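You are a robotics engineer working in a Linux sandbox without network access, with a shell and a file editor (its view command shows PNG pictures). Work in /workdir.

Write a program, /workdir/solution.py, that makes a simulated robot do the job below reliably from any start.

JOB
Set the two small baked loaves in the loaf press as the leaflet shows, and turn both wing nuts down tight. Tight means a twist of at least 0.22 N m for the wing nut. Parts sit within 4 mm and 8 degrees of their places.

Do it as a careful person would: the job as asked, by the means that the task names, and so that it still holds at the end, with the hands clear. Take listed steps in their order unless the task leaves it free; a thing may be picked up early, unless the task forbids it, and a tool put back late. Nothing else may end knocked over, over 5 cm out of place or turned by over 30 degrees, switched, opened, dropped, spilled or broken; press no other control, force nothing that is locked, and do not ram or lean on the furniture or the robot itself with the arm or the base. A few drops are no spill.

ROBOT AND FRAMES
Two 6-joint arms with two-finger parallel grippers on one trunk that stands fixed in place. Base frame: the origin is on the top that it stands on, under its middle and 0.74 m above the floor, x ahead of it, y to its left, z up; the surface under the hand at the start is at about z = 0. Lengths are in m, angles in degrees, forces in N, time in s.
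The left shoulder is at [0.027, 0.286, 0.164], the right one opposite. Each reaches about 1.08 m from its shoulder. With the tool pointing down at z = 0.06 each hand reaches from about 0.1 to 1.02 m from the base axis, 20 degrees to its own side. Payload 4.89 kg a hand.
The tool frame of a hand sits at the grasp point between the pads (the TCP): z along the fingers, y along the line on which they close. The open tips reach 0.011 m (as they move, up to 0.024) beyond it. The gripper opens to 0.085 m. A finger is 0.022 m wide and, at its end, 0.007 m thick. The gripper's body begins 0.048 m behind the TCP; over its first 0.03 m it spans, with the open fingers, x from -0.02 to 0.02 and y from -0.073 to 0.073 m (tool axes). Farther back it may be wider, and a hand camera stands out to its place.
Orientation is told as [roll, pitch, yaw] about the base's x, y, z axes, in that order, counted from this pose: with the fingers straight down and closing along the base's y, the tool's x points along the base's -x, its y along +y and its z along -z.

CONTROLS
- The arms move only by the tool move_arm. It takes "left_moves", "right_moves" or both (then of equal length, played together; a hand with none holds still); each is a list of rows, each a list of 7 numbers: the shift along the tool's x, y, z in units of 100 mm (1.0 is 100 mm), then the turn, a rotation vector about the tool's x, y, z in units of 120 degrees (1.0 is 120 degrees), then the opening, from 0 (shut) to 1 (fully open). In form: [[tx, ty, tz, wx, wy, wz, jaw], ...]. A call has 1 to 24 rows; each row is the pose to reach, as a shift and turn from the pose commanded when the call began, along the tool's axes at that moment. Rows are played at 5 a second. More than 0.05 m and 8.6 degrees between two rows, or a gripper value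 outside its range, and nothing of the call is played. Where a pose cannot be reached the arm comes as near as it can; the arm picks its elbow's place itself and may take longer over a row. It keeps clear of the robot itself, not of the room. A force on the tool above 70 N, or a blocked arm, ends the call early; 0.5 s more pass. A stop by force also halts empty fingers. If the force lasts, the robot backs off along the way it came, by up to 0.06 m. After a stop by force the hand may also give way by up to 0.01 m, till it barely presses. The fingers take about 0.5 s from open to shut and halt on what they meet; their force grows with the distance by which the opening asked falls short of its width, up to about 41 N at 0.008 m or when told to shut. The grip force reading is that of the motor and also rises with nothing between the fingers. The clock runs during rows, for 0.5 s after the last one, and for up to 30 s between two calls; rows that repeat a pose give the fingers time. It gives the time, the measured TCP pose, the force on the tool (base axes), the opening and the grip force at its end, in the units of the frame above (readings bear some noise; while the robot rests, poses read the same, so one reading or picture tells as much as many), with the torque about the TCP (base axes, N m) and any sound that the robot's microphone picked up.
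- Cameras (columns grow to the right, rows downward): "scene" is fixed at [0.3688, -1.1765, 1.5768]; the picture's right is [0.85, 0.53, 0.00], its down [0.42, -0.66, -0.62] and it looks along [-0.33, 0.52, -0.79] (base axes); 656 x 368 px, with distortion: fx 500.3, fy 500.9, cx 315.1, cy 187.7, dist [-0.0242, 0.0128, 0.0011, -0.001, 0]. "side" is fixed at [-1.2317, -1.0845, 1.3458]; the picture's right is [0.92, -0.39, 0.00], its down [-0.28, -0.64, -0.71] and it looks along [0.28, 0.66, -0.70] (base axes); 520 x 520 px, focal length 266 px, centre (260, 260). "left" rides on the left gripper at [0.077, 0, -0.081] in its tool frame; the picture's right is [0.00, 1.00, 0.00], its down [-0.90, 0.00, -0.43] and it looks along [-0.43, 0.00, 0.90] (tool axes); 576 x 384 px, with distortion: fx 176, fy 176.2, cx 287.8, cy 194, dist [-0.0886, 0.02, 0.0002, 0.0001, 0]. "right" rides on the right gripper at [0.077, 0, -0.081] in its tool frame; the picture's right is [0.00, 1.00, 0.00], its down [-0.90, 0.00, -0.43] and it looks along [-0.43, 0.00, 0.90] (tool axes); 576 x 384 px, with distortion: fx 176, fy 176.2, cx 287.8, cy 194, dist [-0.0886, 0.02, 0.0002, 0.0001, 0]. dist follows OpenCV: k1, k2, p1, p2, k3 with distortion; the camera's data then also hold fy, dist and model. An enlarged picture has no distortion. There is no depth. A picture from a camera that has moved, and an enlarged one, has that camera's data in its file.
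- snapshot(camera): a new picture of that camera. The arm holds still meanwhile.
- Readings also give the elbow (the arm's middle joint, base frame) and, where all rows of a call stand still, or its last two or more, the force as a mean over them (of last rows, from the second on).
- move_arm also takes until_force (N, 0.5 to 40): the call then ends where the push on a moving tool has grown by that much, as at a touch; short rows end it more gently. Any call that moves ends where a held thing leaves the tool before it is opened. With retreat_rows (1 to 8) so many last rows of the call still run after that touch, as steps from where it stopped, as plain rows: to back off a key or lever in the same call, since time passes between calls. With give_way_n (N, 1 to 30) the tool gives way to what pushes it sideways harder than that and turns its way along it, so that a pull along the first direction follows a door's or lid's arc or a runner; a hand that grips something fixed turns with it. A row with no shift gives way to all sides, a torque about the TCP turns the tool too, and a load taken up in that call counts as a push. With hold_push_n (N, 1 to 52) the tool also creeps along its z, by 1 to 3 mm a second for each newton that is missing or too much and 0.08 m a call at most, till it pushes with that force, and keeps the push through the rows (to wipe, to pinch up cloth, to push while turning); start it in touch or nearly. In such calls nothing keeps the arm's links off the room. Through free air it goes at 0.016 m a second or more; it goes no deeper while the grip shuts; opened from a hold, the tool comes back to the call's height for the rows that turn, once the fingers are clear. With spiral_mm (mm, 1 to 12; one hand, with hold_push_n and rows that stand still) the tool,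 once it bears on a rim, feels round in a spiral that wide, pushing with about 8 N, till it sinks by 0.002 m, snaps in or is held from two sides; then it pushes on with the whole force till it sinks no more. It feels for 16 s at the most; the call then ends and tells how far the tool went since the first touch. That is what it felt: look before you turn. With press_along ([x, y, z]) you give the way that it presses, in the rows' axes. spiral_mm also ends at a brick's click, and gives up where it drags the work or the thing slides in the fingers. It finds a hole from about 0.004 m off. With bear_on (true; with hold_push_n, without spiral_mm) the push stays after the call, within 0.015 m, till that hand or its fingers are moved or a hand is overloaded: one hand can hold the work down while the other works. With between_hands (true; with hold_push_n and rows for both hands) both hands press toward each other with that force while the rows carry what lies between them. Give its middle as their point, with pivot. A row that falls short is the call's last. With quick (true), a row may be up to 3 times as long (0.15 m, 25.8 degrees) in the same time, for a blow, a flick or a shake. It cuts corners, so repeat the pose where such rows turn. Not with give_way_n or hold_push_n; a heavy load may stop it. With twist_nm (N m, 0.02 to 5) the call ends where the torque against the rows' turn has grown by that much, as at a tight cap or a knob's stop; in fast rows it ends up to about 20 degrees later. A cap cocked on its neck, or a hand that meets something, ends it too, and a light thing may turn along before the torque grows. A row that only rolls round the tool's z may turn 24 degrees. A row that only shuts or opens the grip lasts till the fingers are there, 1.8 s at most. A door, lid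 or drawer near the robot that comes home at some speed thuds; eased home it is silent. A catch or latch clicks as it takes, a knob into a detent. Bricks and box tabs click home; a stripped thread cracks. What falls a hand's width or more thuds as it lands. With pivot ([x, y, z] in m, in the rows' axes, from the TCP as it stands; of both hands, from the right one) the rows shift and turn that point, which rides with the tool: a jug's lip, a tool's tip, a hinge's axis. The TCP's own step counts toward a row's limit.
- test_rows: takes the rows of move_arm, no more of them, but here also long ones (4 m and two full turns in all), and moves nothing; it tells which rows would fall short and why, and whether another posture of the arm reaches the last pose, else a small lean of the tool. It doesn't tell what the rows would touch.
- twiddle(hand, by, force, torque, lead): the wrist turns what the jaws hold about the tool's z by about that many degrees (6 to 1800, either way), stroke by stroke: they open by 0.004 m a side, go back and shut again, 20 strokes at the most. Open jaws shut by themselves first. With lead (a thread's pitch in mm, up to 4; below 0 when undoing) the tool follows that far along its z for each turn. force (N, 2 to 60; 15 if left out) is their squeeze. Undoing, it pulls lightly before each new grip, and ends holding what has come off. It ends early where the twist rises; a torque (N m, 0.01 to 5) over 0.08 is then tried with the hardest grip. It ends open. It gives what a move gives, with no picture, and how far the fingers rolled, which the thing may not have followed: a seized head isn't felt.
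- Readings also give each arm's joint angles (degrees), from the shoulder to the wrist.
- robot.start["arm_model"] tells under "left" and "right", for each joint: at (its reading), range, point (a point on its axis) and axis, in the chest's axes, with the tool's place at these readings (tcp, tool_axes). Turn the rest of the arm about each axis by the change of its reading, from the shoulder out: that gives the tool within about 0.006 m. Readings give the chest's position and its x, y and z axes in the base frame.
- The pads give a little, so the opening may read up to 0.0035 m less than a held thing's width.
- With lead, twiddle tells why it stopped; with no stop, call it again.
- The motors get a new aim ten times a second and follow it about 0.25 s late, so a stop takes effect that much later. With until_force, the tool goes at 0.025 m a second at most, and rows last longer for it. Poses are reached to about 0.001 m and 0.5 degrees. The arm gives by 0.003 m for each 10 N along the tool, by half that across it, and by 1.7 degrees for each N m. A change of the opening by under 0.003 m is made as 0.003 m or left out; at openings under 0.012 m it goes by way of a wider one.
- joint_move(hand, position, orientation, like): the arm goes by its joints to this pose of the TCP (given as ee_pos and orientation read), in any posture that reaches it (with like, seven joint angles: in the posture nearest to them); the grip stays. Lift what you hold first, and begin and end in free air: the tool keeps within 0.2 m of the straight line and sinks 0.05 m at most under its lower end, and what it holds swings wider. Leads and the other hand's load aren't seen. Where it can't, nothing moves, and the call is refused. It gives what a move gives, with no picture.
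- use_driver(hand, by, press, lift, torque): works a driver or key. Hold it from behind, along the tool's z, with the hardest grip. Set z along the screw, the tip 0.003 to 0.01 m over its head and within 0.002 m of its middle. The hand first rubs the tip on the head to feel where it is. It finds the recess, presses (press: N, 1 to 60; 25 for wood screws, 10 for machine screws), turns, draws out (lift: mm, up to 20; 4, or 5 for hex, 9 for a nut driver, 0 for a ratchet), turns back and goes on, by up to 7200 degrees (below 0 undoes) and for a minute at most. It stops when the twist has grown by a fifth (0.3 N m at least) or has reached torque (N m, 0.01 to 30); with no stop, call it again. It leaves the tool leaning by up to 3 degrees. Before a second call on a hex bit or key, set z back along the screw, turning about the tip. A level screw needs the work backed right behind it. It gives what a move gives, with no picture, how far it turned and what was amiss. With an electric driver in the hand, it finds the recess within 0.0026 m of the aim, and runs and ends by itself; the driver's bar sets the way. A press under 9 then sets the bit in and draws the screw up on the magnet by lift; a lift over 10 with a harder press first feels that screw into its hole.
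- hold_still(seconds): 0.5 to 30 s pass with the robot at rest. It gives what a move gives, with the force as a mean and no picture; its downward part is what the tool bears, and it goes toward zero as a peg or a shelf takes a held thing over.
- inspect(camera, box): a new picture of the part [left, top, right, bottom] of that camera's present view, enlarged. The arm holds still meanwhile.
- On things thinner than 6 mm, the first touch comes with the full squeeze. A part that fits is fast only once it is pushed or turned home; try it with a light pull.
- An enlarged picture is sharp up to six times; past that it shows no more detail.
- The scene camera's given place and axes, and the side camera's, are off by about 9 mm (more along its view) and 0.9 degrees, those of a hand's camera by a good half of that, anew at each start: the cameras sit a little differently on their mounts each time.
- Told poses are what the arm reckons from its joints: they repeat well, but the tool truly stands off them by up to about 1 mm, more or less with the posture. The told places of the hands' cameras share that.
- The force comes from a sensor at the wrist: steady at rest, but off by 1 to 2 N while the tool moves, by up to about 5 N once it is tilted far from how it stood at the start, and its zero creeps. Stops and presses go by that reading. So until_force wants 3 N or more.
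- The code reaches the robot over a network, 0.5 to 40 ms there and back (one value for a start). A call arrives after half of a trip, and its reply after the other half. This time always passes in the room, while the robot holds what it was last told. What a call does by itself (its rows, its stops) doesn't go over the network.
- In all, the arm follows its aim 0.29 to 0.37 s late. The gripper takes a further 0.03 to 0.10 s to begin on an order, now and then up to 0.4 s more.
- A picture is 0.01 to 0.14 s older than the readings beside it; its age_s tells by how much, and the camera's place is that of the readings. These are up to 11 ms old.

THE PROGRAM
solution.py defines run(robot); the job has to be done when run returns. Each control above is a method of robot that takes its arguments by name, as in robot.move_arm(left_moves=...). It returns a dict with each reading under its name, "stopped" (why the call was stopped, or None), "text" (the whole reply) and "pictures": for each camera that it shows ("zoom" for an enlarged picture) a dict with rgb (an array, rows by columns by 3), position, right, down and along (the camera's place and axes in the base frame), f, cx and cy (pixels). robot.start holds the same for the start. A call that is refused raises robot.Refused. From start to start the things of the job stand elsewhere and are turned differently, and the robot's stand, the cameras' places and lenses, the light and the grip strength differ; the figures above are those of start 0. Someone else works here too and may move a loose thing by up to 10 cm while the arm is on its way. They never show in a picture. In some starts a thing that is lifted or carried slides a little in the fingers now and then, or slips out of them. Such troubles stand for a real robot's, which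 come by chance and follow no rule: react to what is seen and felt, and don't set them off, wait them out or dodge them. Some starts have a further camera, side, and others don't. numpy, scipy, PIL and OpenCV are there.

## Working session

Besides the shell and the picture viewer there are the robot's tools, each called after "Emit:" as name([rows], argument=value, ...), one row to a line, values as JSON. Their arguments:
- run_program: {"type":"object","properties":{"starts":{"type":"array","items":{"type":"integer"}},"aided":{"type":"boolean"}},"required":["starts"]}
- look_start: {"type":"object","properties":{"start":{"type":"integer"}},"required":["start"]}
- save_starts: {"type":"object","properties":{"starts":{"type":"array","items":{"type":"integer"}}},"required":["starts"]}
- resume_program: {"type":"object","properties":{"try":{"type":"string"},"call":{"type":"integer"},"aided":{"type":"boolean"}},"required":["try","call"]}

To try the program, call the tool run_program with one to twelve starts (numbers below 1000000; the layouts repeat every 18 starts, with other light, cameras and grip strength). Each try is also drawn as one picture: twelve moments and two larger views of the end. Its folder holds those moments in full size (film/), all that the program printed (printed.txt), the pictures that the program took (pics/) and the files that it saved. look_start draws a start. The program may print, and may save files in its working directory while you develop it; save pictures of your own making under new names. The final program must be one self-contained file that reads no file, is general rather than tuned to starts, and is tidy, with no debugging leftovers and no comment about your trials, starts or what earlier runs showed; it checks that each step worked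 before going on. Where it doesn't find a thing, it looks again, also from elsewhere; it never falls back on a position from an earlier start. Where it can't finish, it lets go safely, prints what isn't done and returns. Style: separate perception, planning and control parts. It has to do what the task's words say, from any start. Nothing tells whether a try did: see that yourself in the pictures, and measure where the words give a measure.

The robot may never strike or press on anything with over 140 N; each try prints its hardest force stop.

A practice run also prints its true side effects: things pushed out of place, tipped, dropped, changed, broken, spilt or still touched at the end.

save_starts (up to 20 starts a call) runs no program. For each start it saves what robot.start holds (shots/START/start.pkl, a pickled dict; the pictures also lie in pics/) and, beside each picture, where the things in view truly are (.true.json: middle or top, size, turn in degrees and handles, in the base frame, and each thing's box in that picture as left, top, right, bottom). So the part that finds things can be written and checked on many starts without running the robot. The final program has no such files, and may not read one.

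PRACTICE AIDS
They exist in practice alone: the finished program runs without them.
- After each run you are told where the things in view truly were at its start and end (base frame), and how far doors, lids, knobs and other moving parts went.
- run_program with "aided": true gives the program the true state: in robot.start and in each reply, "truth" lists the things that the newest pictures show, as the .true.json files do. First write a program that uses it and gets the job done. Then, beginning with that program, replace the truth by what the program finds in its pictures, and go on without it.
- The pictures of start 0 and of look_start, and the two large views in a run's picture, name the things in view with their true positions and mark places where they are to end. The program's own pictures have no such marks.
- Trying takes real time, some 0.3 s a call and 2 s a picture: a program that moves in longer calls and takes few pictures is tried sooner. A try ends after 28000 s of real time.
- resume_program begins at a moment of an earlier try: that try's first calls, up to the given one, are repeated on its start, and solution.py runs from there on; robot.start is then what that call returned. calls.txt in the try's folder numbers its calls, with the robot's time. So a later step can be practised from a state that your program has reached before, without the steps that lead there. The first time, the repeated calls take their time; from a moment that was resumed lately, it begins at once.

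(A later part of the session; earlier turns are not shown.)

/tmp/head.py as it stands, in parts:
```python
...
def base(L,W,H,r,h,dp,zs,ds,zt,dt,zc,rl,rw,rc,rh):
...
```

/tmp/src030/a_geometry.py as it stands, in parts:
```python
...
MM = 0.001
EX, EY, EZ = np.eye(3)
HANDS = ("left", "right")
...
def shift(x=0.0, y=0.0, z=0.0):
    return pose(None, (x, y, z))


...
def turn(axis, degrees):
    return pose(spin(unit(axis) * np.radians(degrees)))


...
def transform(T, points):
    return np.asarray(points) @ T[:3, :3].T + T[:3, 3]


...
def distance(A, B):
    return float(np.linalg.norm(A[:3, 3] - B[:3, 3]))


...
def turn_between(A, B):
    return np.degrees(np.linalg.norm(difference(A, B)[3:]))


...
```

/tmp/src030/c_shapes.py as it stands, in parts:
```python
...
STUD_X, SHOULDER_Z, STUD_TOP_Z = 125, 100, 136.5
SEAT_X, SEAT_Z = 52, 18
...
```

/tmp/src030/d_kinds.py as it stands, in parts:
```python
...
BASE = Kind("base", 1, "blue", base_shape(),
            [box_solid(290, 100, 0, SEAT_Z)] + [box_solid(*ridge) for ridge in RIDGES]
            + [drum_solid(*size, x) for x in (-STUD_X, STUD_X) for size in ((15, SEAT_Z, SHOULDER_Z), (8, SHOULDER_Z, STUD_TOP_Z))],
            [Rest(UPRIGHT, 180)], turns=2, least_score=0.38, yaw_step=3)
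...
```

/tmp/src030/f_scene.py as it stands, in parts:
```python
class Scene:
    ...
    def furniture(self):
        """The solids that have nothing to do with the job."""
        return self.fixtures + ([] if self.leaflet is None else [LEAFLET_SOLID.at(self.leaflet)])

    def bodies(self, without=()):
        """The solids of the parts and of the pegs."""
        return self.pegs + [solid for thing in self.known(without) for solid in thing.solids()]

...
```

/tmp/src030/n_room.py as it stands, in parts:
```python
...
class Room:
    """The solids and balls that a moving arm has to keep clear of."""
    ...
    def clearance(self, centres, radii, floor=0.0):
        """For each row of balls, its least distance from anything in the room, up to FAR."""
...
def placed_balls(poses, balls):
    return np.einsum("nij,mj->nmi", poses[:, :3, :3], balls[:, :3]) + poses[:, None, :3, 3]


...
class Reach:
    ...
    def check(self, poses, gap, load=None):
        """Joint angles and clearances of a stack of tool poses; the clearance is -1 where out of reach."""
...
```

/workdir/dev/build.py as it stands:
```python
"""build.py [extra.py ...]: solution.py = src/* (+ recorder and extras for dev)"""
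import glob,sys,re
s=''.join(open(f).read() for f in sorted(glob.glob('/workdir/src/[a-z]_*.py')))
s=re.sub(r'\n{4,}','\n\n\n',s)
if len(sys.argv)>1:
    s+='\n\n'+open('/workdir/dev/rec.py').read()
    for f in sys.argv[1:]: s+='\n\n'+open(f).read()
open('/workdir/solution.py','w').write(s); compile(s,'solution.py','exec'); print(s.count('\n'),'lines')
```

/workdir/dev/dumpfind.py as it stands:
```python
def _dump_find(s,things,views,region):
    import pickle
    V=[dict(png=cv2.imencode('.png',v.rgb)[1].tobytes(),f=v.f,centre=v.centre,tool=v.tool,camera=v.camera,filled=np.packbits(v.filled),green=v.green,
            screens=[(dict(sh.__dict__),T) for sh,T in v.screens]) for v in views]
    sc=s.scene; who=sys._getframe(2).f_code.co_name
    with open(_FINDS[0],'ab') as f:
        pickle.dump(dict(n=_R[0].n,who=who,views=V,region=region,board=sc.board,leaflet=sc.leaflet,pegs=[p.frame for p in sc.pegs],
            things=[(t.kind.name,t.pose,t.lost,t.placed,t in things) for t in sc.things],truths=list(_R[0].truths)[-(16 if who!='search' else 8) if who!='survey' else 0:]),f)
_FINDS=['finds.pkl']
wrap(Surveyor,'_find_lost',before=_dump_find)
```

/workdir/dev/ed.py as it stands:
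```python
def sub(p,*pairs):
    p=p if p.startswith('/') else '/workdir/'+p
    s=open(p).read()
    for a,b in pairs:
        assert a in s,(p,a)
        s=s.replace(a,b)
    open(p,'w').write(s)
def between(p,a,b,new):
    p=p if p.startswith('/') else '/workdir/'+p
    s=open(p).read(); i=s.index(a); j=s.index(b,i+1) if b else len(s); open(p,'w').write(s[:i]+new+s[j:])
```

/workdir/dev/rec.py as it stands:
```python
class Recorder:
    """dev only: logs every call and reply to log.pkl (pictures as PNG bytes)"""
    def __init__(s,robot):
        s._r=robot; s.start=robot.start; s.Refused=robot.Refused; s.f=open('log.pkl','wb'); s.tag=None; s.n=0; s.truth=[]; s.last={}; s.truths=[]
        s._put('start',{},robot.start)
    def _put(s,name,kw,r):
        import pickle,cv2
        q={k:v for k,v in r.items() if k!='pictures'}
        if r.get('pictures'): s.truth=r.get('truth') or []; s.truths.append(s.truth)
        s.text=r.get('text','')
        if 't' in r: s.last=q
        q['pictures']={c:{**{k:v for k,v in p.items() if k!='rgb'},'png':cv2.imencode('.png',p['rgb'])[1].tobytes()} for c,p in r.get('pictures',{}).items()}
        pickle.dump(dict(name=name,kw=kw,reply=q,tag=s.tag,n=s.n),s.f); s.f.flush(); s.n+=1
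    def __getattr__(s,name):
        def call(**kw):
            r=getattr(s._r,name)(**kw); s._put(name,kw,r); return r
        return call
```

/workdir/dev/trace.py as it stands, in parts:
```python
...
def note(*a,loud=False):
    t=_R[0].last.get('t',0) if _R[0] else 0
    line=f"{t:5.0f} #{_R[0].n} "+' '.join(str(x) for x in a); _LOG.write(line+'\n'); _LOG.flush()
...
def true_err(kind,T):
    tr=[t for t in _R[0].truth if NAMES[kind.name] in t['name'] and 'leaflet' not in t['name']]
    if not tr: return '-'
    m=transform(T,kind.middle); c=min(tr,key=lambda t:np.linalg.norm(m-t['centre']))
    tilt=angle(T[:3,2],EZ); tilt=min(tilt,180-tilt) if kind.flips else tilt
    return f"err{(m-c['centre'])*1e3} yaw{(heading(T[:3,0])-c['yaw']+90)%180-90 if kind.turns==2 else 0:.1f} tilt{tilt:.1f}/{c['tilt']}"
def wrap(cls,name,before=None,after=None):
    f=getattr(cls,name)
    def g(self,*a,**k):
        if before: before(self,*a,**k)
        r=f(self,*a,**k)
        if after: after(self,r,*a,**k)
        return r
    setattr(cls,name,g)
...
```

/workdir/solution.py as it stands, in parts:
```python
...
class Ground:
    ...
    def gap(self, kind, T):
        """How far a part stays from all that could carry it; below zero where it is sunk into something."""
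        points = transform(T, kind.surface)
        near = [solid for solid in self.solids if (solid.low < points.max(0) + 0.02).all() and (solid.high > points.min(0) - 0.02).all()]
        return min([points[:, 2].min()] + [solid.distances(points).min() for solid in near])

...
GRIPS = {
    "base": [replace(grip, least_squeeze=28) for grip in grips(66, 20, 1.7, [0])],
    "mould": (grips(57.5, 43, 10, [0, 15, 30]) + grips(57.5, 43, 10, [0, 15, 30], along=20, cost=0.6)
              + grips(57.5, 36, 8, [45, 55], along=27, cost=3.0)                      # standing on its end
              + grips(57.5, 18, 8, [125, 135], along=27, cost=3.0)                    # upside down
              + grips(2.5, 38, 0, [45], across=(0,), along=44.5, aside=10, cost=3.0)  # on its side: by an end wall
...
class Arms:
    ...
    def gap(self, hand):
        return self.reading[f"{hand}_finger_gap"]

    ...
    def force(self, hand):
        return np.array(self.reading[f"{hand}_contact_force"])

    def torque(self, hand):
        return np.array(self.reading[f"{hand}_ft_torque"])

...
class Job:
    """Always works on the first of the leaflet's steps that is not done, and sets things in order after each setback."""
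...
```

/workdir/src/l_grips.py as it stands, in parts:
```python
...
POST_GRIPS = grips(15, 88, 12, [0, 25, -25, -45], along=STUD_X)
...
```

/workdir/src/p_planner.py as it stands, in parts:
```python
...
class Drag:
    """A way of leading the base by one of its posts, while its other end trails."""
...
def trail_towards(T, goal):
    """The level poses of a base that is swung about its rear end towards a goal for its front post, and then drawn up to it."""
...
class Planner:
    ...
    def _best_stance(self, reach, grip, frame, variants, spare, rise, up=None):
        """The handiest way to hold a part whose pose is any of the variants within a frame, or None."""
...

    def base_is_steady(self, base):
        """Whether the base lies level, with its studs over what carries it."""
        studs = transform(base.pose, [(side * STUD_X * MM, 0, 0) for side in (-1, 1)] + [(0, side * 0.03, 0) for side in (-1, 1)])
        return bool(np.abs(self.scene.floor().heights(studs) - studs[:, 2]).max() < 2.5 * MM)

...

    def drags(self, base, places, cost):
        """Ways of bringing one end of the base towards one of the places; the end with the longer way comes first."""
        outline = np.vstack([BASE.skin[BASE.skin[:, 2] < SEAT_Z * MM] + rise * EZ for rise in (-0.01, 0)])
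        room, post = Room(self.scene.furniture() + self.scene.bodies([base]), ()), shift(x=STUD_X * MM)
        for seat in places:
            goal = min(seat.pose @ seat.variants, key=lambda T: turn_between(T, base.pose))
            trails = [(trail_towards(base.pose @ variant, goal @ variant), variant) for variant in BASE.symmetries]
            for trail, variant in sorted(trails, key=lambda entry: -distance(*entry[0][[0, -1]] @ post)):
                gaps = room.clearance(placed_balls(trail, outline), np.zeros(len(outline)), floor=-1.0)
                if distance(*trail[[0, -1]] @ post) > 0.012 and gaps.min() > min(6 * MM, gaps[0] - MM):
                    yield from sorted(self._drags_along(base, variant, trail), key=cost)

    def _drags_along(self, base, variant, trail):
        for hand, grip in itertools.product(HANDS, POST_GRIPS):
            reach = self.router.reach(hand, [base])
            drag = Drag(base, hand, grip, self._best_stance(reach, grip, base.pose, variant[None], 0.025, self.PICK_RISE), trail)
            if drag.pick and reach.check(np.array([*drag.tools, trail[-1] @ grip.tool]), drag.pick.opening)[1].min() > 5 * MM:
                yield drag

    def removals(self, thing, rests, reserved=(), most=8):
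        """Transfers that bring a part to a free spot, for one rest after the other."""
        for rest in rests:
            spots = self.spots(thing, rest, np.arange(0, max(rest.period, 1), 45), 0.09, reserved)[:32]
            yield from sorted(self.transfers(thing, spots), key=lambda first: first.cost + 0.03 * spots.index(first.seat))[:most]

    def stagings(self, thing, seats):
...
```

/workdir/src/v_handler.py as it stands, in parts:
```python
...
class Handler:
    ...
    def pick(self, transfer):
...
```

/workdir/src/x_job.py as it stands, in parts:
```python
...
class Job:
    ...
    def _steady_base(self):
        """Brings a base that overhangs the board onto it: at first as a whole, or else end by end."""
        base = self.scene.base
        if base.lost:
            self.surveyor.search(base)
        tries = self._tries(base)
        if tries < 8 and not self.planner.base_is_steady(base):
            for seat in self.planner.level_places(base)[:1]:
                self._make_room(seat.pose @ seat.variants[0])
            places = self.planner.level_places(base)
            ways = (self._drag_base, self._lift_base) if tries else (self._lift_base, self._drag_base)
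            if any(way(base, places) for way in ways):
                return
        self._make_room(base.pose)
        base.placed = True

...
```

```bash
cd /workdir && cat src/l_grips.py; cat dev/mock.py; cat /tmp/s2.py; cat dev/trace.py dev/upto4.py
```

```text
# ======================================================================================
# Planning: how each part is held, and where it belongs
# ======================================================================================

def finger_reach(gap):
    """How far the finger tips stand beyond the TCP at an opening."""
    return np.sqrt(0.0575 ** 2 - (gap / 2 - 0.0057) ** 2) - 0.033


@dataclass
class Grip:
    tool: np.ndarray  # the pose of the tool in the part's frame
    width: float      # the opening while it holds the part
    cost: float = 0.0
    give: float = 0.0     # how far a soft part is then squeezed
    fallen: float = None  # for a grip whose finger tips graze the floor: the tilt of the part that it suits
    least_squeeze: float = -np.inf  # the grip force without which it does not bear the part

    def opening(self, spare):
        """The opening at which the fingers clear the part by so much."""
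        return min(self.width + self.give + spare, FULL_OPENING)

    @property
    def awkwardness(self):
        return self.cost + angle(self.tool[:3, 2], -EZ) / 20

    @property
    def lowest(self):
        """The height of the shut finger tips' lowest corner in the part's frame."""
        reach = finger_reach(self.width)
        return transform(self.tool, [(x, y * self.width, reach) for x in (-11 * MM, 11 * MM) for y in (-0.5, 0.5)])[:, 2].min()


def grips(width, height, inset, leans, across=(90,), along=0, aside=0, cost=0.0, give=0):
    """Grips whose finger tips reach an inset past a point of the part, with the camera on either side.

    The jaws close at the angles `across` to the part's length, and the tool leans about that line.
    """
    tips = shift(z=inset * MM - finger_reach(width * MM))
    return [Grip(shift(along * MM, aside * MM, height * MM) @ turn(EZ, way - 90) @ turn(EY, lean) @ DOWN @ turn(EZ, side) @ tips,
                 width * MM, cost + 0.3 * (side > 0 and lean > 0), give * MM)
            for way in across for lean in leans for side in (0, 180)]


def grazing_grips(tilt, height, lean, cost):
    """Tip-to-tip grips of a fallen wing nut, which reach down to the floor because a wing's tip lies on it.

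    The nut is widest at the given height over the floor; that place comes near the fingers' lowest corners.
    """
    tip = turn(EX, tilt)
    corner = transform(tip, 16.8 * MM * EZ) - MM * np.array([0, max(11 - lean / 2.4, 4.5), height])
    level = shift(*corner) @ turn(EX, lean) @ shift(y=11 * MM) @ turn(EX, -lean)
    return [Grip(inverse(tip) @ level @ grip.tool, grip.width, grip.cost, fallen=tilt) for grip in grips(42, 0, 0, [lean], (0,), cost=cost)]


def endwise_grips(tilt):
    """Rough grips of a fallen wing nut across its wings, for getting it out of a narrow place."""
    tip = turn(EX, tilt)
    points = transform(tip, NUT.skin)
    middle = shift(0, (points[:, 1].min() + points[:, 1].max()) / 2, points[:, 2].min())
    return [replace(grip, tool=inverse(tip) @ middle @ grip.tool, fallen=tilt) for grip in grips(17, 2.5, 0, [0, 25], cost=8.0)]


GRIPS = {
    "base": [replace(grip, least_squeeze=28) for grip in grips(66, 20, 1.7, [0])],
    "mould": (grips(57.5, 43, 10, [0, 15, 30]) + grips(57.5, 43, 10, [0, 15, 30], along=20, cost=0.6)
              + grips(57.5, 36, 8, [45, 55], along=27, cost=3.0)                      # standing on its end
              + grips(57.5, 18, 8, [125, 135], along=27, cost=3.0)                    # upside down
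              + grips(2.5, 38, 0, [45], across=(0,), along=44.5, aside=10, cost=3.0)  # on its side: by an end wall
              + grips(2.5, 38, 0, [45], across=(0,), along=-44.5, aside=10, cost=3.0)),
    "loaf": (grips(73, 33, 8, [0, 30, 36, 42, 50], across=(0,), give=9) + grips(41, 33, 8, [0, 15, 30], cost=4.0, give=7)
             + grips(41, 30, 8, [45], along=25, cost=4.0, give=7)),                   # standing on its end
    "plate": (grips(16, 22, 8, [0, 20, 35]) + grips(16, 22, 8, [0, 20, 35], across=(0, 30, 60, 120, 150), cost=0.3)
              + grips(83, 4, 0, [80, 90, 100], across=(0,), cost=4.0)                 # on its knob: by its edges
              + grips(49, 4, 5, [95, 105, 115, 165], along=18, cost=3.0)),
    "spacer": (grips(32, 20, 8, [0, 15, 30, 45, 60, 75, 90])
               + [replace(grip, tool=shift(z=15 * MM) @ turn(EX, 90) @ grip.tool) for grip in grips(30, 0, 6, [0], cost=3.0)]),
    "bar": (grips(32, 8, 5, [0], along=-20)[:1] + grips(32, 8, 5, [0, 15, 30], cost=1.0)
            + grips(32, 8, 5, [0], along=45, cost=2.0) + grips(32, 8, 5, [0], along=-45, cost=2.0)),
    "washer": grips(24, 2, 4.5, [0]) + grips(24, 2, 1.7, [0], cost=1.0) + grips(24, 2, 3.5, [15], cost=1.0),
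    "wing nut": (grips(42, 16.8, 10.8, [0], across=(0,)) + grips(42, 16.8, 8, [20, 35], across=(0,))
                 + grazing_grips(90, 8.5, 0, 0.0) + grazing_grips(90, 8.5, 12, 3.0)
                 + grazing_grips(124, 4.2, 20, 0.0) + grazing_grips(124, 4.2, 34, 1.5) + endwise_grips(90) + endwise_grips(124)),
}
POST_GRIPS = grips(15, 88, 12, [0, 25, -25, -45], along=STUD_X)
SCREWING_GRIP = GRIPS["wing nut"][0]           # by the tips of the wings
FORK_GRIP = grips(21, 16.8, 6.7, [0])[0]       # loosely astride the wings, which then bear on the fingers' edges


@dataclass(eq=False)
class Seat:
    """The place of a part on the part that carries it. Heights count up from that place."""
    kind: Kind
    host: Thing
    offset: np.ndarray
    entry: float                    # the height at which the part first meets its guide
    release: float = 0.0            # the height at which it is let go
    finger_floor: float = -np.inf   # the height below which the finger tips find no room
    firm: bool = True               # whether it may be pressed into place
    hidden: bool = False            # whether the held part hides it from the hand's camera
    any_turn: bool = False          # whether the part's turn about its own z is of no matter
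    ways: np.ndarray = None         # its allowed poses there, if not the upright ones
    thing: Thing = None             # the part that has been put there

    @property
    def pose(self):
        return self.offset if self.host is None else self.host.pose @ self.offset

    @property
    def variants(self):
        """All the poses, in the seat's frame, in which the part is rightly placed."""
        if self.ways is not None:
            return self.ways
        if self.any_turn and not self.kind.is_round:
            return np.array([turn(EZ, yaw) for yaw in range(0, 360, 15)])
        return self.kind.symmetries

    def holds(self, T):
        """Whether a part with this pose sits in the seat."""
        return any(distance(T, right) < 3 * MM and turn_between(T, right) < 10 for right in self.pose @ self.variants)

    def book(self, thing):
        self.thing, thing.placed = thing, True

    def release_height(self, grip):
        return max(self.release, self.finger_floor - grip.lowest)

    def tool(self, variant, grip, height):
        """The pose of a tool that holds the part at a height over the seat."""
        return self.pose @ shift(z=height) @ variant @ grip.tool


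def mould_seat(base, side):
    return Seat(MOULD, base, shift(side * SEAT_X * MM, 0, SEAT_Z * MM), entry=4 * MM, hidden=True)


def loaf_seat(mould):
    return Seat(LOAF, mould, shift(z=4 * MM), entry=50 * MM, finger_floor=52 * MM, firm=False)


def plate_seat(mould):
    return Seat(PLATE, mould, shift(z=44 * MM), entry=10 * MM, release=1.5 * MM, firm=False)


def spacer_seat(plate):
    return Seat(SPACER, plate, shift(z=8 * MM), entry=21 * MM, release=2.5 * MM, firm=False, any_turn=True)


def bar_seat(base):
    return Seat(BAR, base, shift(z=SHOULDER_Z * MM), entry=(STUD_TOP_Z - SHOULDER_Z) * MM)


def washer_seat(base, side):
    return Seat(WASHER, base, shift(side * STUD_X * MM, 0, 114 * MM), entry=(STUD_TOP_Z - 114) * MM, finger_floor=1.5 * MM, any_turn=True)


def nut_seat(base, side):
    """Where a wing nut rests on the first thread of a stud, before it is turned."""
    return Seat(NUT, base, shift(side * STUD_X * MM, 0, 125 * MM), entry=(STUD_TOP_Z - 125) * MM, release=1.5 * MM, any_turn=True)
"""mock.py STARTS: runs the job's logic and planning on a kinematic stand-in (no pictures)"""
exec(open('/workdir/dev/sv.py').read())
import pickle,sys,traceback,os
SC=pickle.load(open('/workdir/dev/scenes.pkl','rb')); KN={k.name:k for k in KINDS}
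class Mock:
    Refused=KeyboardInterrupt
    def __init__(s,n):
        s.start=pickle.load(open(f'/workdir/shots/{n%18}/start.pkl','rb')); s.r={k:v for k,v in s.start.items() if k!='pictures'}; s.r['stopped']=None; s.r['text']=''; s.rows=0; s.calls=0
        s.T={h:pose(rpy2R(s.r[h+'_orientation']),s.r[h+'_ee_pos']) for h in HANDS}; s.width=0; s.tw=0
    def test_rows(s,**k):
        assert all(len(v)<=24 for v in k.values()); return {'text':'every row is in reach'}
    def move_arm(s,**k):
        s.calls+=1; s.r['stopped']=None
        for h in HANDS:
            R=k.get(h+'_moves')
            if R:
                assert 1<=len(R)<=24; R=np.array(R); s.rows+=len(R); prev=np.eye(4)
                for r in R:
                    T=pose(spin(np.radians(r[3:6]*120)),r[:3]*.1); d=(inverse(prev)@T); roll=angle(d[:3,2],EZ)<.3 and distance(T,prev)<.003
                    assert distance(T,prev)<=0.05 and turn_between(T,prev)<=(24 if roll else 8.6),(distance(T,prev),turn_between(T,prev)); prev=T
                s.T[h]=s.T[h]@T; s.r[h+'_ee_pos']=s.T[h][:3,3].tolist(); s.r[h+'_orientation']=Rotation.from_matrix(s.T[h][:3,:3]@R0).as_euler('xyz',degrees=True).tolist()
                s.r[h+'_finger_gap']=max(R[-1,6]*.085,s.width if R[-1,6]==0 else 0); s.r[h+'_grip_force']=int(os.environ.get('N',35))
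                if 'twist_nm' in k:
                    s.tw+=1
                    if s.tw%12==0: s.r['stopped']='the torque grew'
                s.r[h+'_ft_torque']=[0,0,s.r[h+'_ft_torque'][2]+.05]
        return dict(s.r)
    def hold_still(s,seconds): s.calls+=1; return dict(s.r)
def mock_job(n,scene=None):
    m=Mock(n); job=Job(m); S=scene or SC[n]
    class V:
        def __init__(s,h): s.tool=job.arms.pose(h)
        def add_screen(s,*a): pass
    job.surveyor.look=lambda h,*a,**k:V(h)
    job.scene.fitted=lambda thing,views,guess,reach,hold:Fit(guess,0.7,1)
    def survey():
        job.surveyor.overlook(); job.scene.board,job.scene.leaflet=S['board'],S['leaf']
        bar=[T for k,T in S['things'] if k=='bar'][0]
        for h in HANDS:
            job.mover.park(other(h))
            for yaw,lean in job.surveyor.CALIBRATION_SIGHTS: job.surveyor.stand_over(h,bar[:3,3],job.surveyor.SIDES[h]*yaw,lean,.26)
        for k,T in S['things']: job.scene.record([t for t in job.scene.of_kind(KN[k]) if t.lost][0],T)
        job.surveyor.calibrated=True; job.scene.pegs=[PEG_SOLID.at(shift(*w.middle[:2])) for w in job.scene.of_kind(WASHER)]
    job.surveyor.survey=survey; job.surveyor.refresh=lambda:None; job.surveyor.search=lambda t:setattr(t,'lost',False); job.ROUNDS=6; globals()['top_likeness']=lambda *a:1
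    pick=job.handler.pick; job.line=''
    def p(t):
        m.width=t.grip.width
        if isinstance(t,Drag): job.line+=f' DRAG:{t.hand[0]}({t.cost:.1f},{angle(t.pick.tool[:3,2],-EZ):.0f}){t.trail[0][:2,3].round(3)}{heading(t.trail[0][:3,0]):.0f}->{t.trail[-1][:2,3].round(3)}{heading(t.trail[-1][:3,0]):.0f}'; return pick(t)
        job.line+=f' {t.thing.kind.name[:3]}:{t.hand[0]}'+(f'({t.cost:.1f},{angle(t.pick.tool[:3,2],-EZ):.0f}/{angle(t.place.tool[:3,2],-EZ):.0f})' if t.cost>1.2 else '')+('*' if t.seat.host is None else '')
        if t.thing.kind is BASE: job.line+=f'[{difference(t.seat.pose@t.place.variant,t.thing.pose)[:2].round(3)} {min(turn_between(t.seat.pose@v,t.thing.pose) for v in t.seat.variants):.0f}]'
        pick(t)
    job.handler.pick=p; job.steps=job._steps()
    return m,job
if 'mock' in sys.argv[0]:
  for n in map(int,sys.argv[1:]):
    m,job=mock_job(n); t0=time.time(); job.steps=job.steps[:int(os.environ.get('STEPS',99))]
    try:
        job.work()
        job.clear_hands()
    except Unfinished as e: print('   UNFINISHED',job.undone()[0].name,e)
    except Exception: traceback.print_exc(limit=-3)
    print(n,job.line,'| rows',m.rows,'calls',m.calls,'cpu',round(time.time()-t0),flush=True)
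import sys; sys.argv=['x']
exec(open('/workdir/dev/mock.py').read())
np.set_printoptions(precision=0,suppress=True,linewidth=200)
m,job=mock_job(19); job.surveyor.survey(); P=job.planner; base=job.scene.base
places=P.level_places(base)
outline = np.vstack([BASE.skin[BASE.skin[:, 2] < SEAT_Z * MM] + rise * EZ for rise in (-0.01, 0)])
room, post = Room(P.scene.furniture() + P.scene.bodies([base]), ()), shift(x=STUD_X * MM)
for seat in places[:14]:
    goal = min(seat.pose @ seat.variants, key=lambda T: turn_between(T, base.pose))
    print(goal[:3,3]*1e3,round(heading(goal[:3,0])))
    for v in BASE.symmetries:
        trail=trail_towards(base.pose@v,goal@v); gaps = room.clearance(placed_balls(trail, outline), np.zeros(len(outline)), floor=-1.0)
        print('    ',trail[-1][:3,3]*1e3,round(heading(trail[-1][:3,0])),gaps*1e3,len(list(P._drags_along(base,v,trail))))
import time,sys,pickle,traceback
_R=[None]; _LOG=open('notes.txt','w')
def note(*a,loud=False):
    t=_R[0].last.get('t',0) if _R[0] else 0
    line=f"{t:5.0f} #{_R[0].n} "+' '.join(str(x) for x in a); _LOG.write(line+'\n'); _LOG.flush()
np.set_printoptions(precision=1,suppress=True,linewidth=200)
NAMES={'base':'base','bar':'bar','mould':'mould','plate':'plate','loaf':'baked loaf','spacer':'spacer','washer':'washer','wing nut':'nut'}
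def true_err(kind,T):
    tr=[t for t in _R[0].truth if NAMES[kind.name] in t['name'] and 'leaflet' not in t['name']]
    if not tr: return '-'
    m=transform(T,kind.middle); c=min(tr,key=lambda t:np.linalg.norm(m-t['centre']))
    tilt=angle(T[:3,2],EZ); tilt=min(tilt,180-tilt) if kind.flips else tilt
    return f"err{(m-c['centre'])*1e3} yaw{(heading(T[:3,0])-c['yaw']+90)%180-90 if kind.turns==2 else 0:.1f} tilt{tilt:.1f}/{c['tilt']}"
def wrap(cls,name,before=None,after=None):
    f=getattr(cls,name)
    def g(self,*a,**k):
        if before: before(self,*a,**k)
        r=f(self,*a,**k)
        if after: after(self,r,*a,**k)
        return r
    setattr(cls,name,g)
_FITS=open('fits.pkl','wb')
def _fitted(s,r,thing,views,guess,reach,hold):
    who=sys._getframe(2).f_code.co_name; v=views[0]
    pickle.dump(dict(n=_R[0].n-1,who=who,kind=thing.kind.name,guess=guess,pose=r.pose,score=r.score,seen=r.seen,reach=reach,hold=hold,cam=v.camera,tool=v.tool,f=v.f,centre=v.centre,green=v.green,nviews=len(views),things=[(t.kind.name,t.pose,t is thing) for t in s.known()],leaflet=s.leaflet,board=s.board),_FITS); _FITS.flush()
    if not(who=='_measure_hold' and reach>3*MM) and who!='<genexpr>': note('  fit',who,thing.kind.name,f'{r.score:.2f} seen{r.seen:.2f} d',difference(r.pose,guess)*np.r_[[1e3]*3,[57.3]*3],true_err(thing.kind,r.pose))
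wrap(Scene,'fitted',after=_fitted)
wrap(Handler,'pick',before=lambda s,t:note('PICK DRAG',t.hand,t.thing.middle*1e3,round(heading(t.trail[0][:3,0])),'->',t.trail[-1][:3,3]*1e3,round(heading(t.trail[-1][:3,0])),f'cost {t.cost:.1f} tilt {angle(t.pick.tool[:3,2],-EZ):.0f}') if isinstance(t,Drag) else note('PICK',t.thing.kind.name,t.hand,t.thing.middle*1e3,f'cost {t.grip.cost:.1f}+{t.pick.cost:.1f}+{t.place.cost:.1f} tilt {angle(t.pick.tool[:3,2],-EZ):.0f}/{angle(t.place.tool[:3,2],-EZ):.0f}','STAGE'*(t.seat.host is None)),
     after=lambda s,r,t:note('  held gap',round(s.arms.gap(s.hand)*1e3,1),'N',s.arms.squeeze(s.hand),'F',s.arms.force(s.hand)))
wrap(Handler,'_measure_hold',before=lambda s,v:setattr(s,'_b',s.mover.load.in_hand),after=lambda s,r,v:note('  in hand d',difference(s.mover.load.in_hand,s._b)*np.r_[[1e3]*3,[57.3]*3]))
wrap(Handler,'unload',before=lambda s:note('UNLOAD'))
_tl=top_likeness
def top_likeness(*a):
    r=_tl(*a); note(f'  likeness {r:.2f}'); return r
wrap(Mover,'feel',before=lambda s,h,*a:setattr(s,'_f',s.arms.force(h)),after=lambda s,r,h,T,*a:note('  feel',r,'left',(s.arms.pose(h)-T)[:3,3]*1e3,'dF',s.arms.force(h)-s._f))
wrap(Mover,'rehearses',after=lambda s,r,t:r or note('  rehearsal fails',t.thing.kind.name,t.hand,round(t.cost,1)))
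wrap(Arms,'can_play',after=lambda s,r,h,p:r or note('  cannot play',_R[0].text[:150]))
wrap(Surveyor,'search',before=lambda s,t:note('SEARCH',t.kind.name,None if t.pose is None else t.middle*1e3),after=lambda s,r,t:note('  found',t.middle*1e3,true_err(t.kind,t.pose)))
wrap(Surveyor,'_examine',before=lambda s,t:note('  EXAMINE',t.middle*1e3,true_err(t.kind,t.pose)))
wrap(Scene,'lose',before=lambda s,t:sys._getframe(2).f_code.co_name=='_find_lost' and note('  GONE',t.kind.name,t.middle*1e3))
wrap(Surveyor,'refresh',before=lambda s:note('REFRESH'),after=lambda s,r:note('  lost',[t.kind.name for t in s.scene.things if t.lost]))
wrap(Surveyor,'survey',after=lambda s,r:note('SURVEYED',[t.kind.name for t in s.scene.things if t.lost],[(s.cameras[h].mount-s.cameras[h].told_mount)[:3,3]*1e3 for h in HANDS]))
wrap(Screwing,'_look',after=lambda s,r:note('  nut height',round(s.height*1e3,1),'yaw',round(s.yaw),true_err(NUT,s.nut.pose)))
wrap(Screwing,'_turn',after=lambda s,r,g,a,b,step,**k:step<20 and note('  turn',round(a),round(b),k or '',(r or '')[-30:],'tw',s.arms.torque(s.handler.hand)[2],'F',s.arms.force(s.handler.hand),'h',round(s.height*1e3,1),'gap',round(s.arms.gap(s.handler.hand)*1e3,1)))
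_print=print
def print(*a):
    _print(*a)
    if a and not str(a[0]).startswith(' '): note('>>>',*a)
    if sys.exc_info()[0] and sys.exc_info()[0] not in (Setback,Unfinished): traceback.print_exc(file=_LOG); _print(traceback.format_exc(limit=-1,chain=False)[-300:])
_run=run
def run(robot):
    t0=time.time(); _R[0]=robot=Recorder(robot)
    try: _run(robot)
    except Exception: traceback.print_exc(file=_LOG); _print(traceback.format_exc(limit=-1,chain=False)[-300:])
    note('END real',round(time.time()-t0))
_steps=Job._steps
Job._steps=lambda s:_steps(s)[:5]
```

```bash
cd /workdir && cat dev/ed.py && grep -n "base_is_steady" -r src dev && cat > /tmp/e1.py <<'EOF'
exec(open('/workdir/dev/ed.py').read())
between('/workdir/src/p_planner.py','    def drags(self, base, places, cost):','    def removals(self, thing','''    def drags(self, base, places, cost):
        """Drags that begin a series after which the base lies steady near one of the places; the shorter series first."""
        for count, seat in itertools.product((1, 2, 3), places):
            for goal in sorted(seat.pose @ seat.variants, key=lambda T: turn_between(T, base.pose)):
                yield from sorted((drag for end in BASE.symmetries for drag in self._drags_to(base, base.pose, goal, end, count)), key=cost)

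    def _drags_to(self, base, start, goal, end, count):
        """The drags by one end that leave the base steady, if so many are made towards a goal by its ends in turn."""
        trail, post = trail_towards(start @ end, goal @ end), shift(x=STUD_X * MM)
        if distance(*trail[[0, -1]] @ post) < 0.012 or (count == 1 and not self.is_steady(trail[-1])):
            return
        outline = np.vstack([BASE.skin[BASE.skin[:, 2] < SEAT_Z * MM] + rise * EZ for rise in (-0.01, 0)])
        room = Room(self.scene.furniture() + self.scene.bodies([base]), ())
        gaps = room.clearance(placed_balls(trail, outline), np.zeros(len(outline)), floor=-1.0)
        if gaps.min() < min(6 * MM, gaps[0] - MM):
            return
        if count > 1 and not any(self._drags_to(base, trail[-1], goal @ end, turn(EZ, 180), count - 1)):
            return
        for hand, grip in itertools.product(HANDS, POST_GRIPS):
            reach = self.router.reach(hand, [base])
            drag = Drag(base, hand, grip, self._best_stance(reach, grip, start, end[None], 0.025, self.PICK_RISE), trail)
            if drag.pick and reach.check(np.array([*drag.tools, trail[-1] @ grip.tool]), drag.pick.opening)[1].min() > 5 * MM:
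                yield drag

''')
sub('/workdir/src/p_planner.py',('''    def base_is_steady(self, base):
        """Whether the base lies level, with its studs over what carries it."""
        studs = transform(base.pose, [''','''    def is_steady(self, T):
        """Whether a base with this pose lies level, with its studs over what carries it."""
        studs = transform(T, ['''))
sub('/workdir/src/x_job.py',('self.planner.base_is_steady(base)','self.planner.is_steady(base.pose)'))
EOF
python3 /tmp/e1.py && sed -n '/def drags/,/def removals/p' src/p_planner.py && cat dev/sv.py && time N=19 STEPS=2 python3 dev/mock.py 18 19 21 26 30 31 33 70
```

```text
def sub(p,*pairs):
    p=p if p.startswith('/') else '/workdir/'+p
    s=open(p).read()
    for a,b in pairs:
        assert a in s,(p,a)
        s=s.replace(a,b)
    open(p,'w').write(s)
def between(p,a,b,new):
    p=p if p.startswith('/') else '/workdir/'+p
    s=open(p).read(); i=s.index(a); j=s.index(b,i+1) if b else len(s); open(p,'w').write(s[:i]+new+s[j:])
src/x_job.py:104:        if tries < 8 and not self.planner.base_is_steady(base):
src/p_planner.py:253:    def base_is_steady(self, base):
    def drags(self, base, places, cost):
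        """Drags that begin a series after which the base lies steady near one of the places; the shorter series first."""
        for count, seat in itertools.product((1, 2, 3), places):
            for goal in sorted(seat.pose @ seat.variants, key=lambda T: turn_between(T, base.pose)):
                yield from sorted((drag for end in BASE.symmetries for drag in self._drags_to(base, base.pose, goal, end, count)), key=cost)

    def _drags_to(self, base, start, goal, end, count):
        """The drags by one end that leave the base steady, if so many are made towards a goal by its ends in turn."""
        trail, post = trail_towards(start @ end, goal @ end), shift(x=STUD_X * MM)
        if distance(*trail[[0, -1]] @ post) < 0.012 or (count == 1 and not self.is_steady(trail[-1])):
            return
        outline = np.vstack([BASE.skin[BASE.skin[:, 2] < SEAT_Z * MM] + rise * EZ for rise in (-0.01, 0)])
        room = Room(self.scene.furniture() + self.scene.bodies([base]), ())
        gaps = room.clearance(placed_balls(trail, outline), np.zeros(len(outline)), floor=-1.0)
        if gaps.min() < min(6 * MM, gaps[0] - MM):
            return
        if count > 1 and not any(self._drags_to(base, trail[-1], goal @ end, turn(EZ, 180), count - 1)):
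            return
        for hand, grip in itertools.product(HANDS, POST_GRIPS):
            reach = self.router.reach(hand, [base])
            drag = Drag(base, hand, grip, self._best_stance(reach, grip, start, end[None], 0.025, self.PICK_RISE), trail)
            if drag.pick and reach.check(np.array([*drag.tools, trail[-1] @ grip.tool]), drag.pick.opening)[1].min() > 5 * MM:
                yield drag

    def removals(self, thing, rests, reserved=(), most=8):
exec(open('/workdir/dev/dv.py').read())
import json,time
def truth_of(start):
    out={}
    for c in ('scene','left','right','side'):
        try:
            for t in json.load(open(f'/workdir/shots/{start%18}/pics/000_{c}.true.json'))['things']: out[(t['name'],round(t['centre'][0],2),round(t['centre'][1],2))]=t
        except FileNotFoundError: pass
    return list(out.values())
class FakeRobot: pass
def load_views(path):
    L=load(path); r=FakeRobot(); st=dict(L[0]['reply']); st['pictures']={c:pic(L[0],c) for c in st['pictures']}; r.start=st
    arms=Arms(r); C={h:HandCamera(arms,h) for h in HANDS}; out=[]
    for s in shots(L):
        if s['hand'] not in HANDS: continue
        p=s['pic']; c=C[s['hand']]; tool=pose(c._told_axes(p)@c.told_axes.T,s['ee'][:3,3])
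        v=View(p['rgb'],p['f'],(p['cx']-.5,p['cy']-.5),tool,c.mount); v.gap,v.hand,v.tag,v.n=s['gap'],s['hand'],s['tag'],s['n']; v.blockers=[(hand_shape(v.gap),tool)]; out.append(v)
    return out,C,L
def survey_of(start):
    V,C,L=load_views(glob.glob(f'/workdir/runs/008_start{start}/log.pkl')[0])
    S=[v for v in V if v.tag=='survey']; sv=[]
    for k in range(0,len(S),4):
        w=stitched(S[k:k+4]); w.hand=S[k].hand; w.blockers=S[k].blockers; sv.append(w)
    return sv,[v for v in V if v.tag=='cal'],C
STARTS=[18,19,20,21,22,23,24,25,26,30,31,33]
def top(view,z=0.012,res=1e-3,ext=(0.03,0.66,-0.48,0.54)):
    X,Y=np.meshgrid(np.arange(ext[1],ext[0],-res),np.arange(ext[3],ext[2],-res),indexing='ij')
    px=view.project(np.stack([X,Y,X*0+z],-1))[0]; im=sample(view.rgb,px); im[~view.covers(px)]=0; return im
Setback: the grip is too weak to lift a base.
18  bas:l*[[0.036 0.004] 14] DRAG:r(0.2,10)[0.214 0.012]-99->[0.244 0.01 ]-87 | rows 407 calls 72 cpu 12
Setback: the grip is too weak to lift a base.
19  bas:l*[[0.051 0.004] 84] DRAG:l(0.1,1)[0.219 0.041]2->[0.179 0.137]44 DRAG:l(0.6,25)[0.179 0.137]-136->[0.26  0.094]-99 | rows 477 calls 86 cpu 18
Setback: the grip is too weak to lift a base.
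21  bas:l*[[0.047 0.016] 14] DRAG:l(0.1,10)[0.203 0.019]100->[0.24  0.036]85 | rows 384 calls 70 cpu 12
Setback: the grip is too weak to lift a base.
26  bas:r*[[0.056 0.002] 23] DRAG:r(0.1,5)[ 0.194 -0.058]-113->[ 0.25  -0.069]-90 | rows 360 calls 68 cpu 12
Setback: the grip is too weak to lift a base.
30  bas:r*[[ 0.048 -0.001] 17] DRAG:r(0.1,8)[ 0.201 -0.024]-105->[ 0.245 -0.029]-88 | rows 355 calls 67 cpu 12
Setback: the grip is too weak to lift a base.
31  win:l(2.9,0/64)* bas:l*[[ 0.062 -0.009] 29] DRAG:l(0.1,5)[0.188 0.024]118->[0.253 0.042]91 | rows 482 calls 91 cpu 15
Setback: the grip is too weak to lift a base.
33  win:l(3.2,0/64)* win:l(2.9,0/64)* bas:l*[[ 0.062 -0.012] 20] DRAG:l(0.1,5)[0.187 0.026]110->[0.244 0.034]87 | rows 545 calls 109 cpu 16
Setback: the grip is too weak to lift a base.
70  bas:l*[[ 0.045 -0.   ] 17] DRAG:l(0.2,0)[0.225 0.045]-114->[0.267 0.034]-97 | rows 381 calls 70 cpu 10
real	1m47.653s
user	2m14.108s
sys	0m2.530s
```

```bash
cd /workdir && cat > dev/forcedrag.py <<'EOF'
for _g in GRIPS["base"]: _g.least_squeeze=100
_steps=Job._steps
Job._steps=lambda s:_steps(s)[:2]
wrap(Handler,'drag',after=lambda s,r,d:note('  dragged',d.thing.middle*1e3,true_err(BASE,d.thing.pose)))
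wrap(Arms,'play',after=lambda s,r,h,p,**k:sys._getframe(2).f_code.co_name=='drag' and note('  play',r,'F',s.force(h),'tq',s.torque(h),'gap',round(s.gap(h)*1e3,1)))
EOF
python3 dev/build.py dev/trace.py dev/dumpfind.py dev/forcedrag.py && python3 -c "import ast;ast.parse(open('solution.py').read())"
```

```text
2840 lines
```

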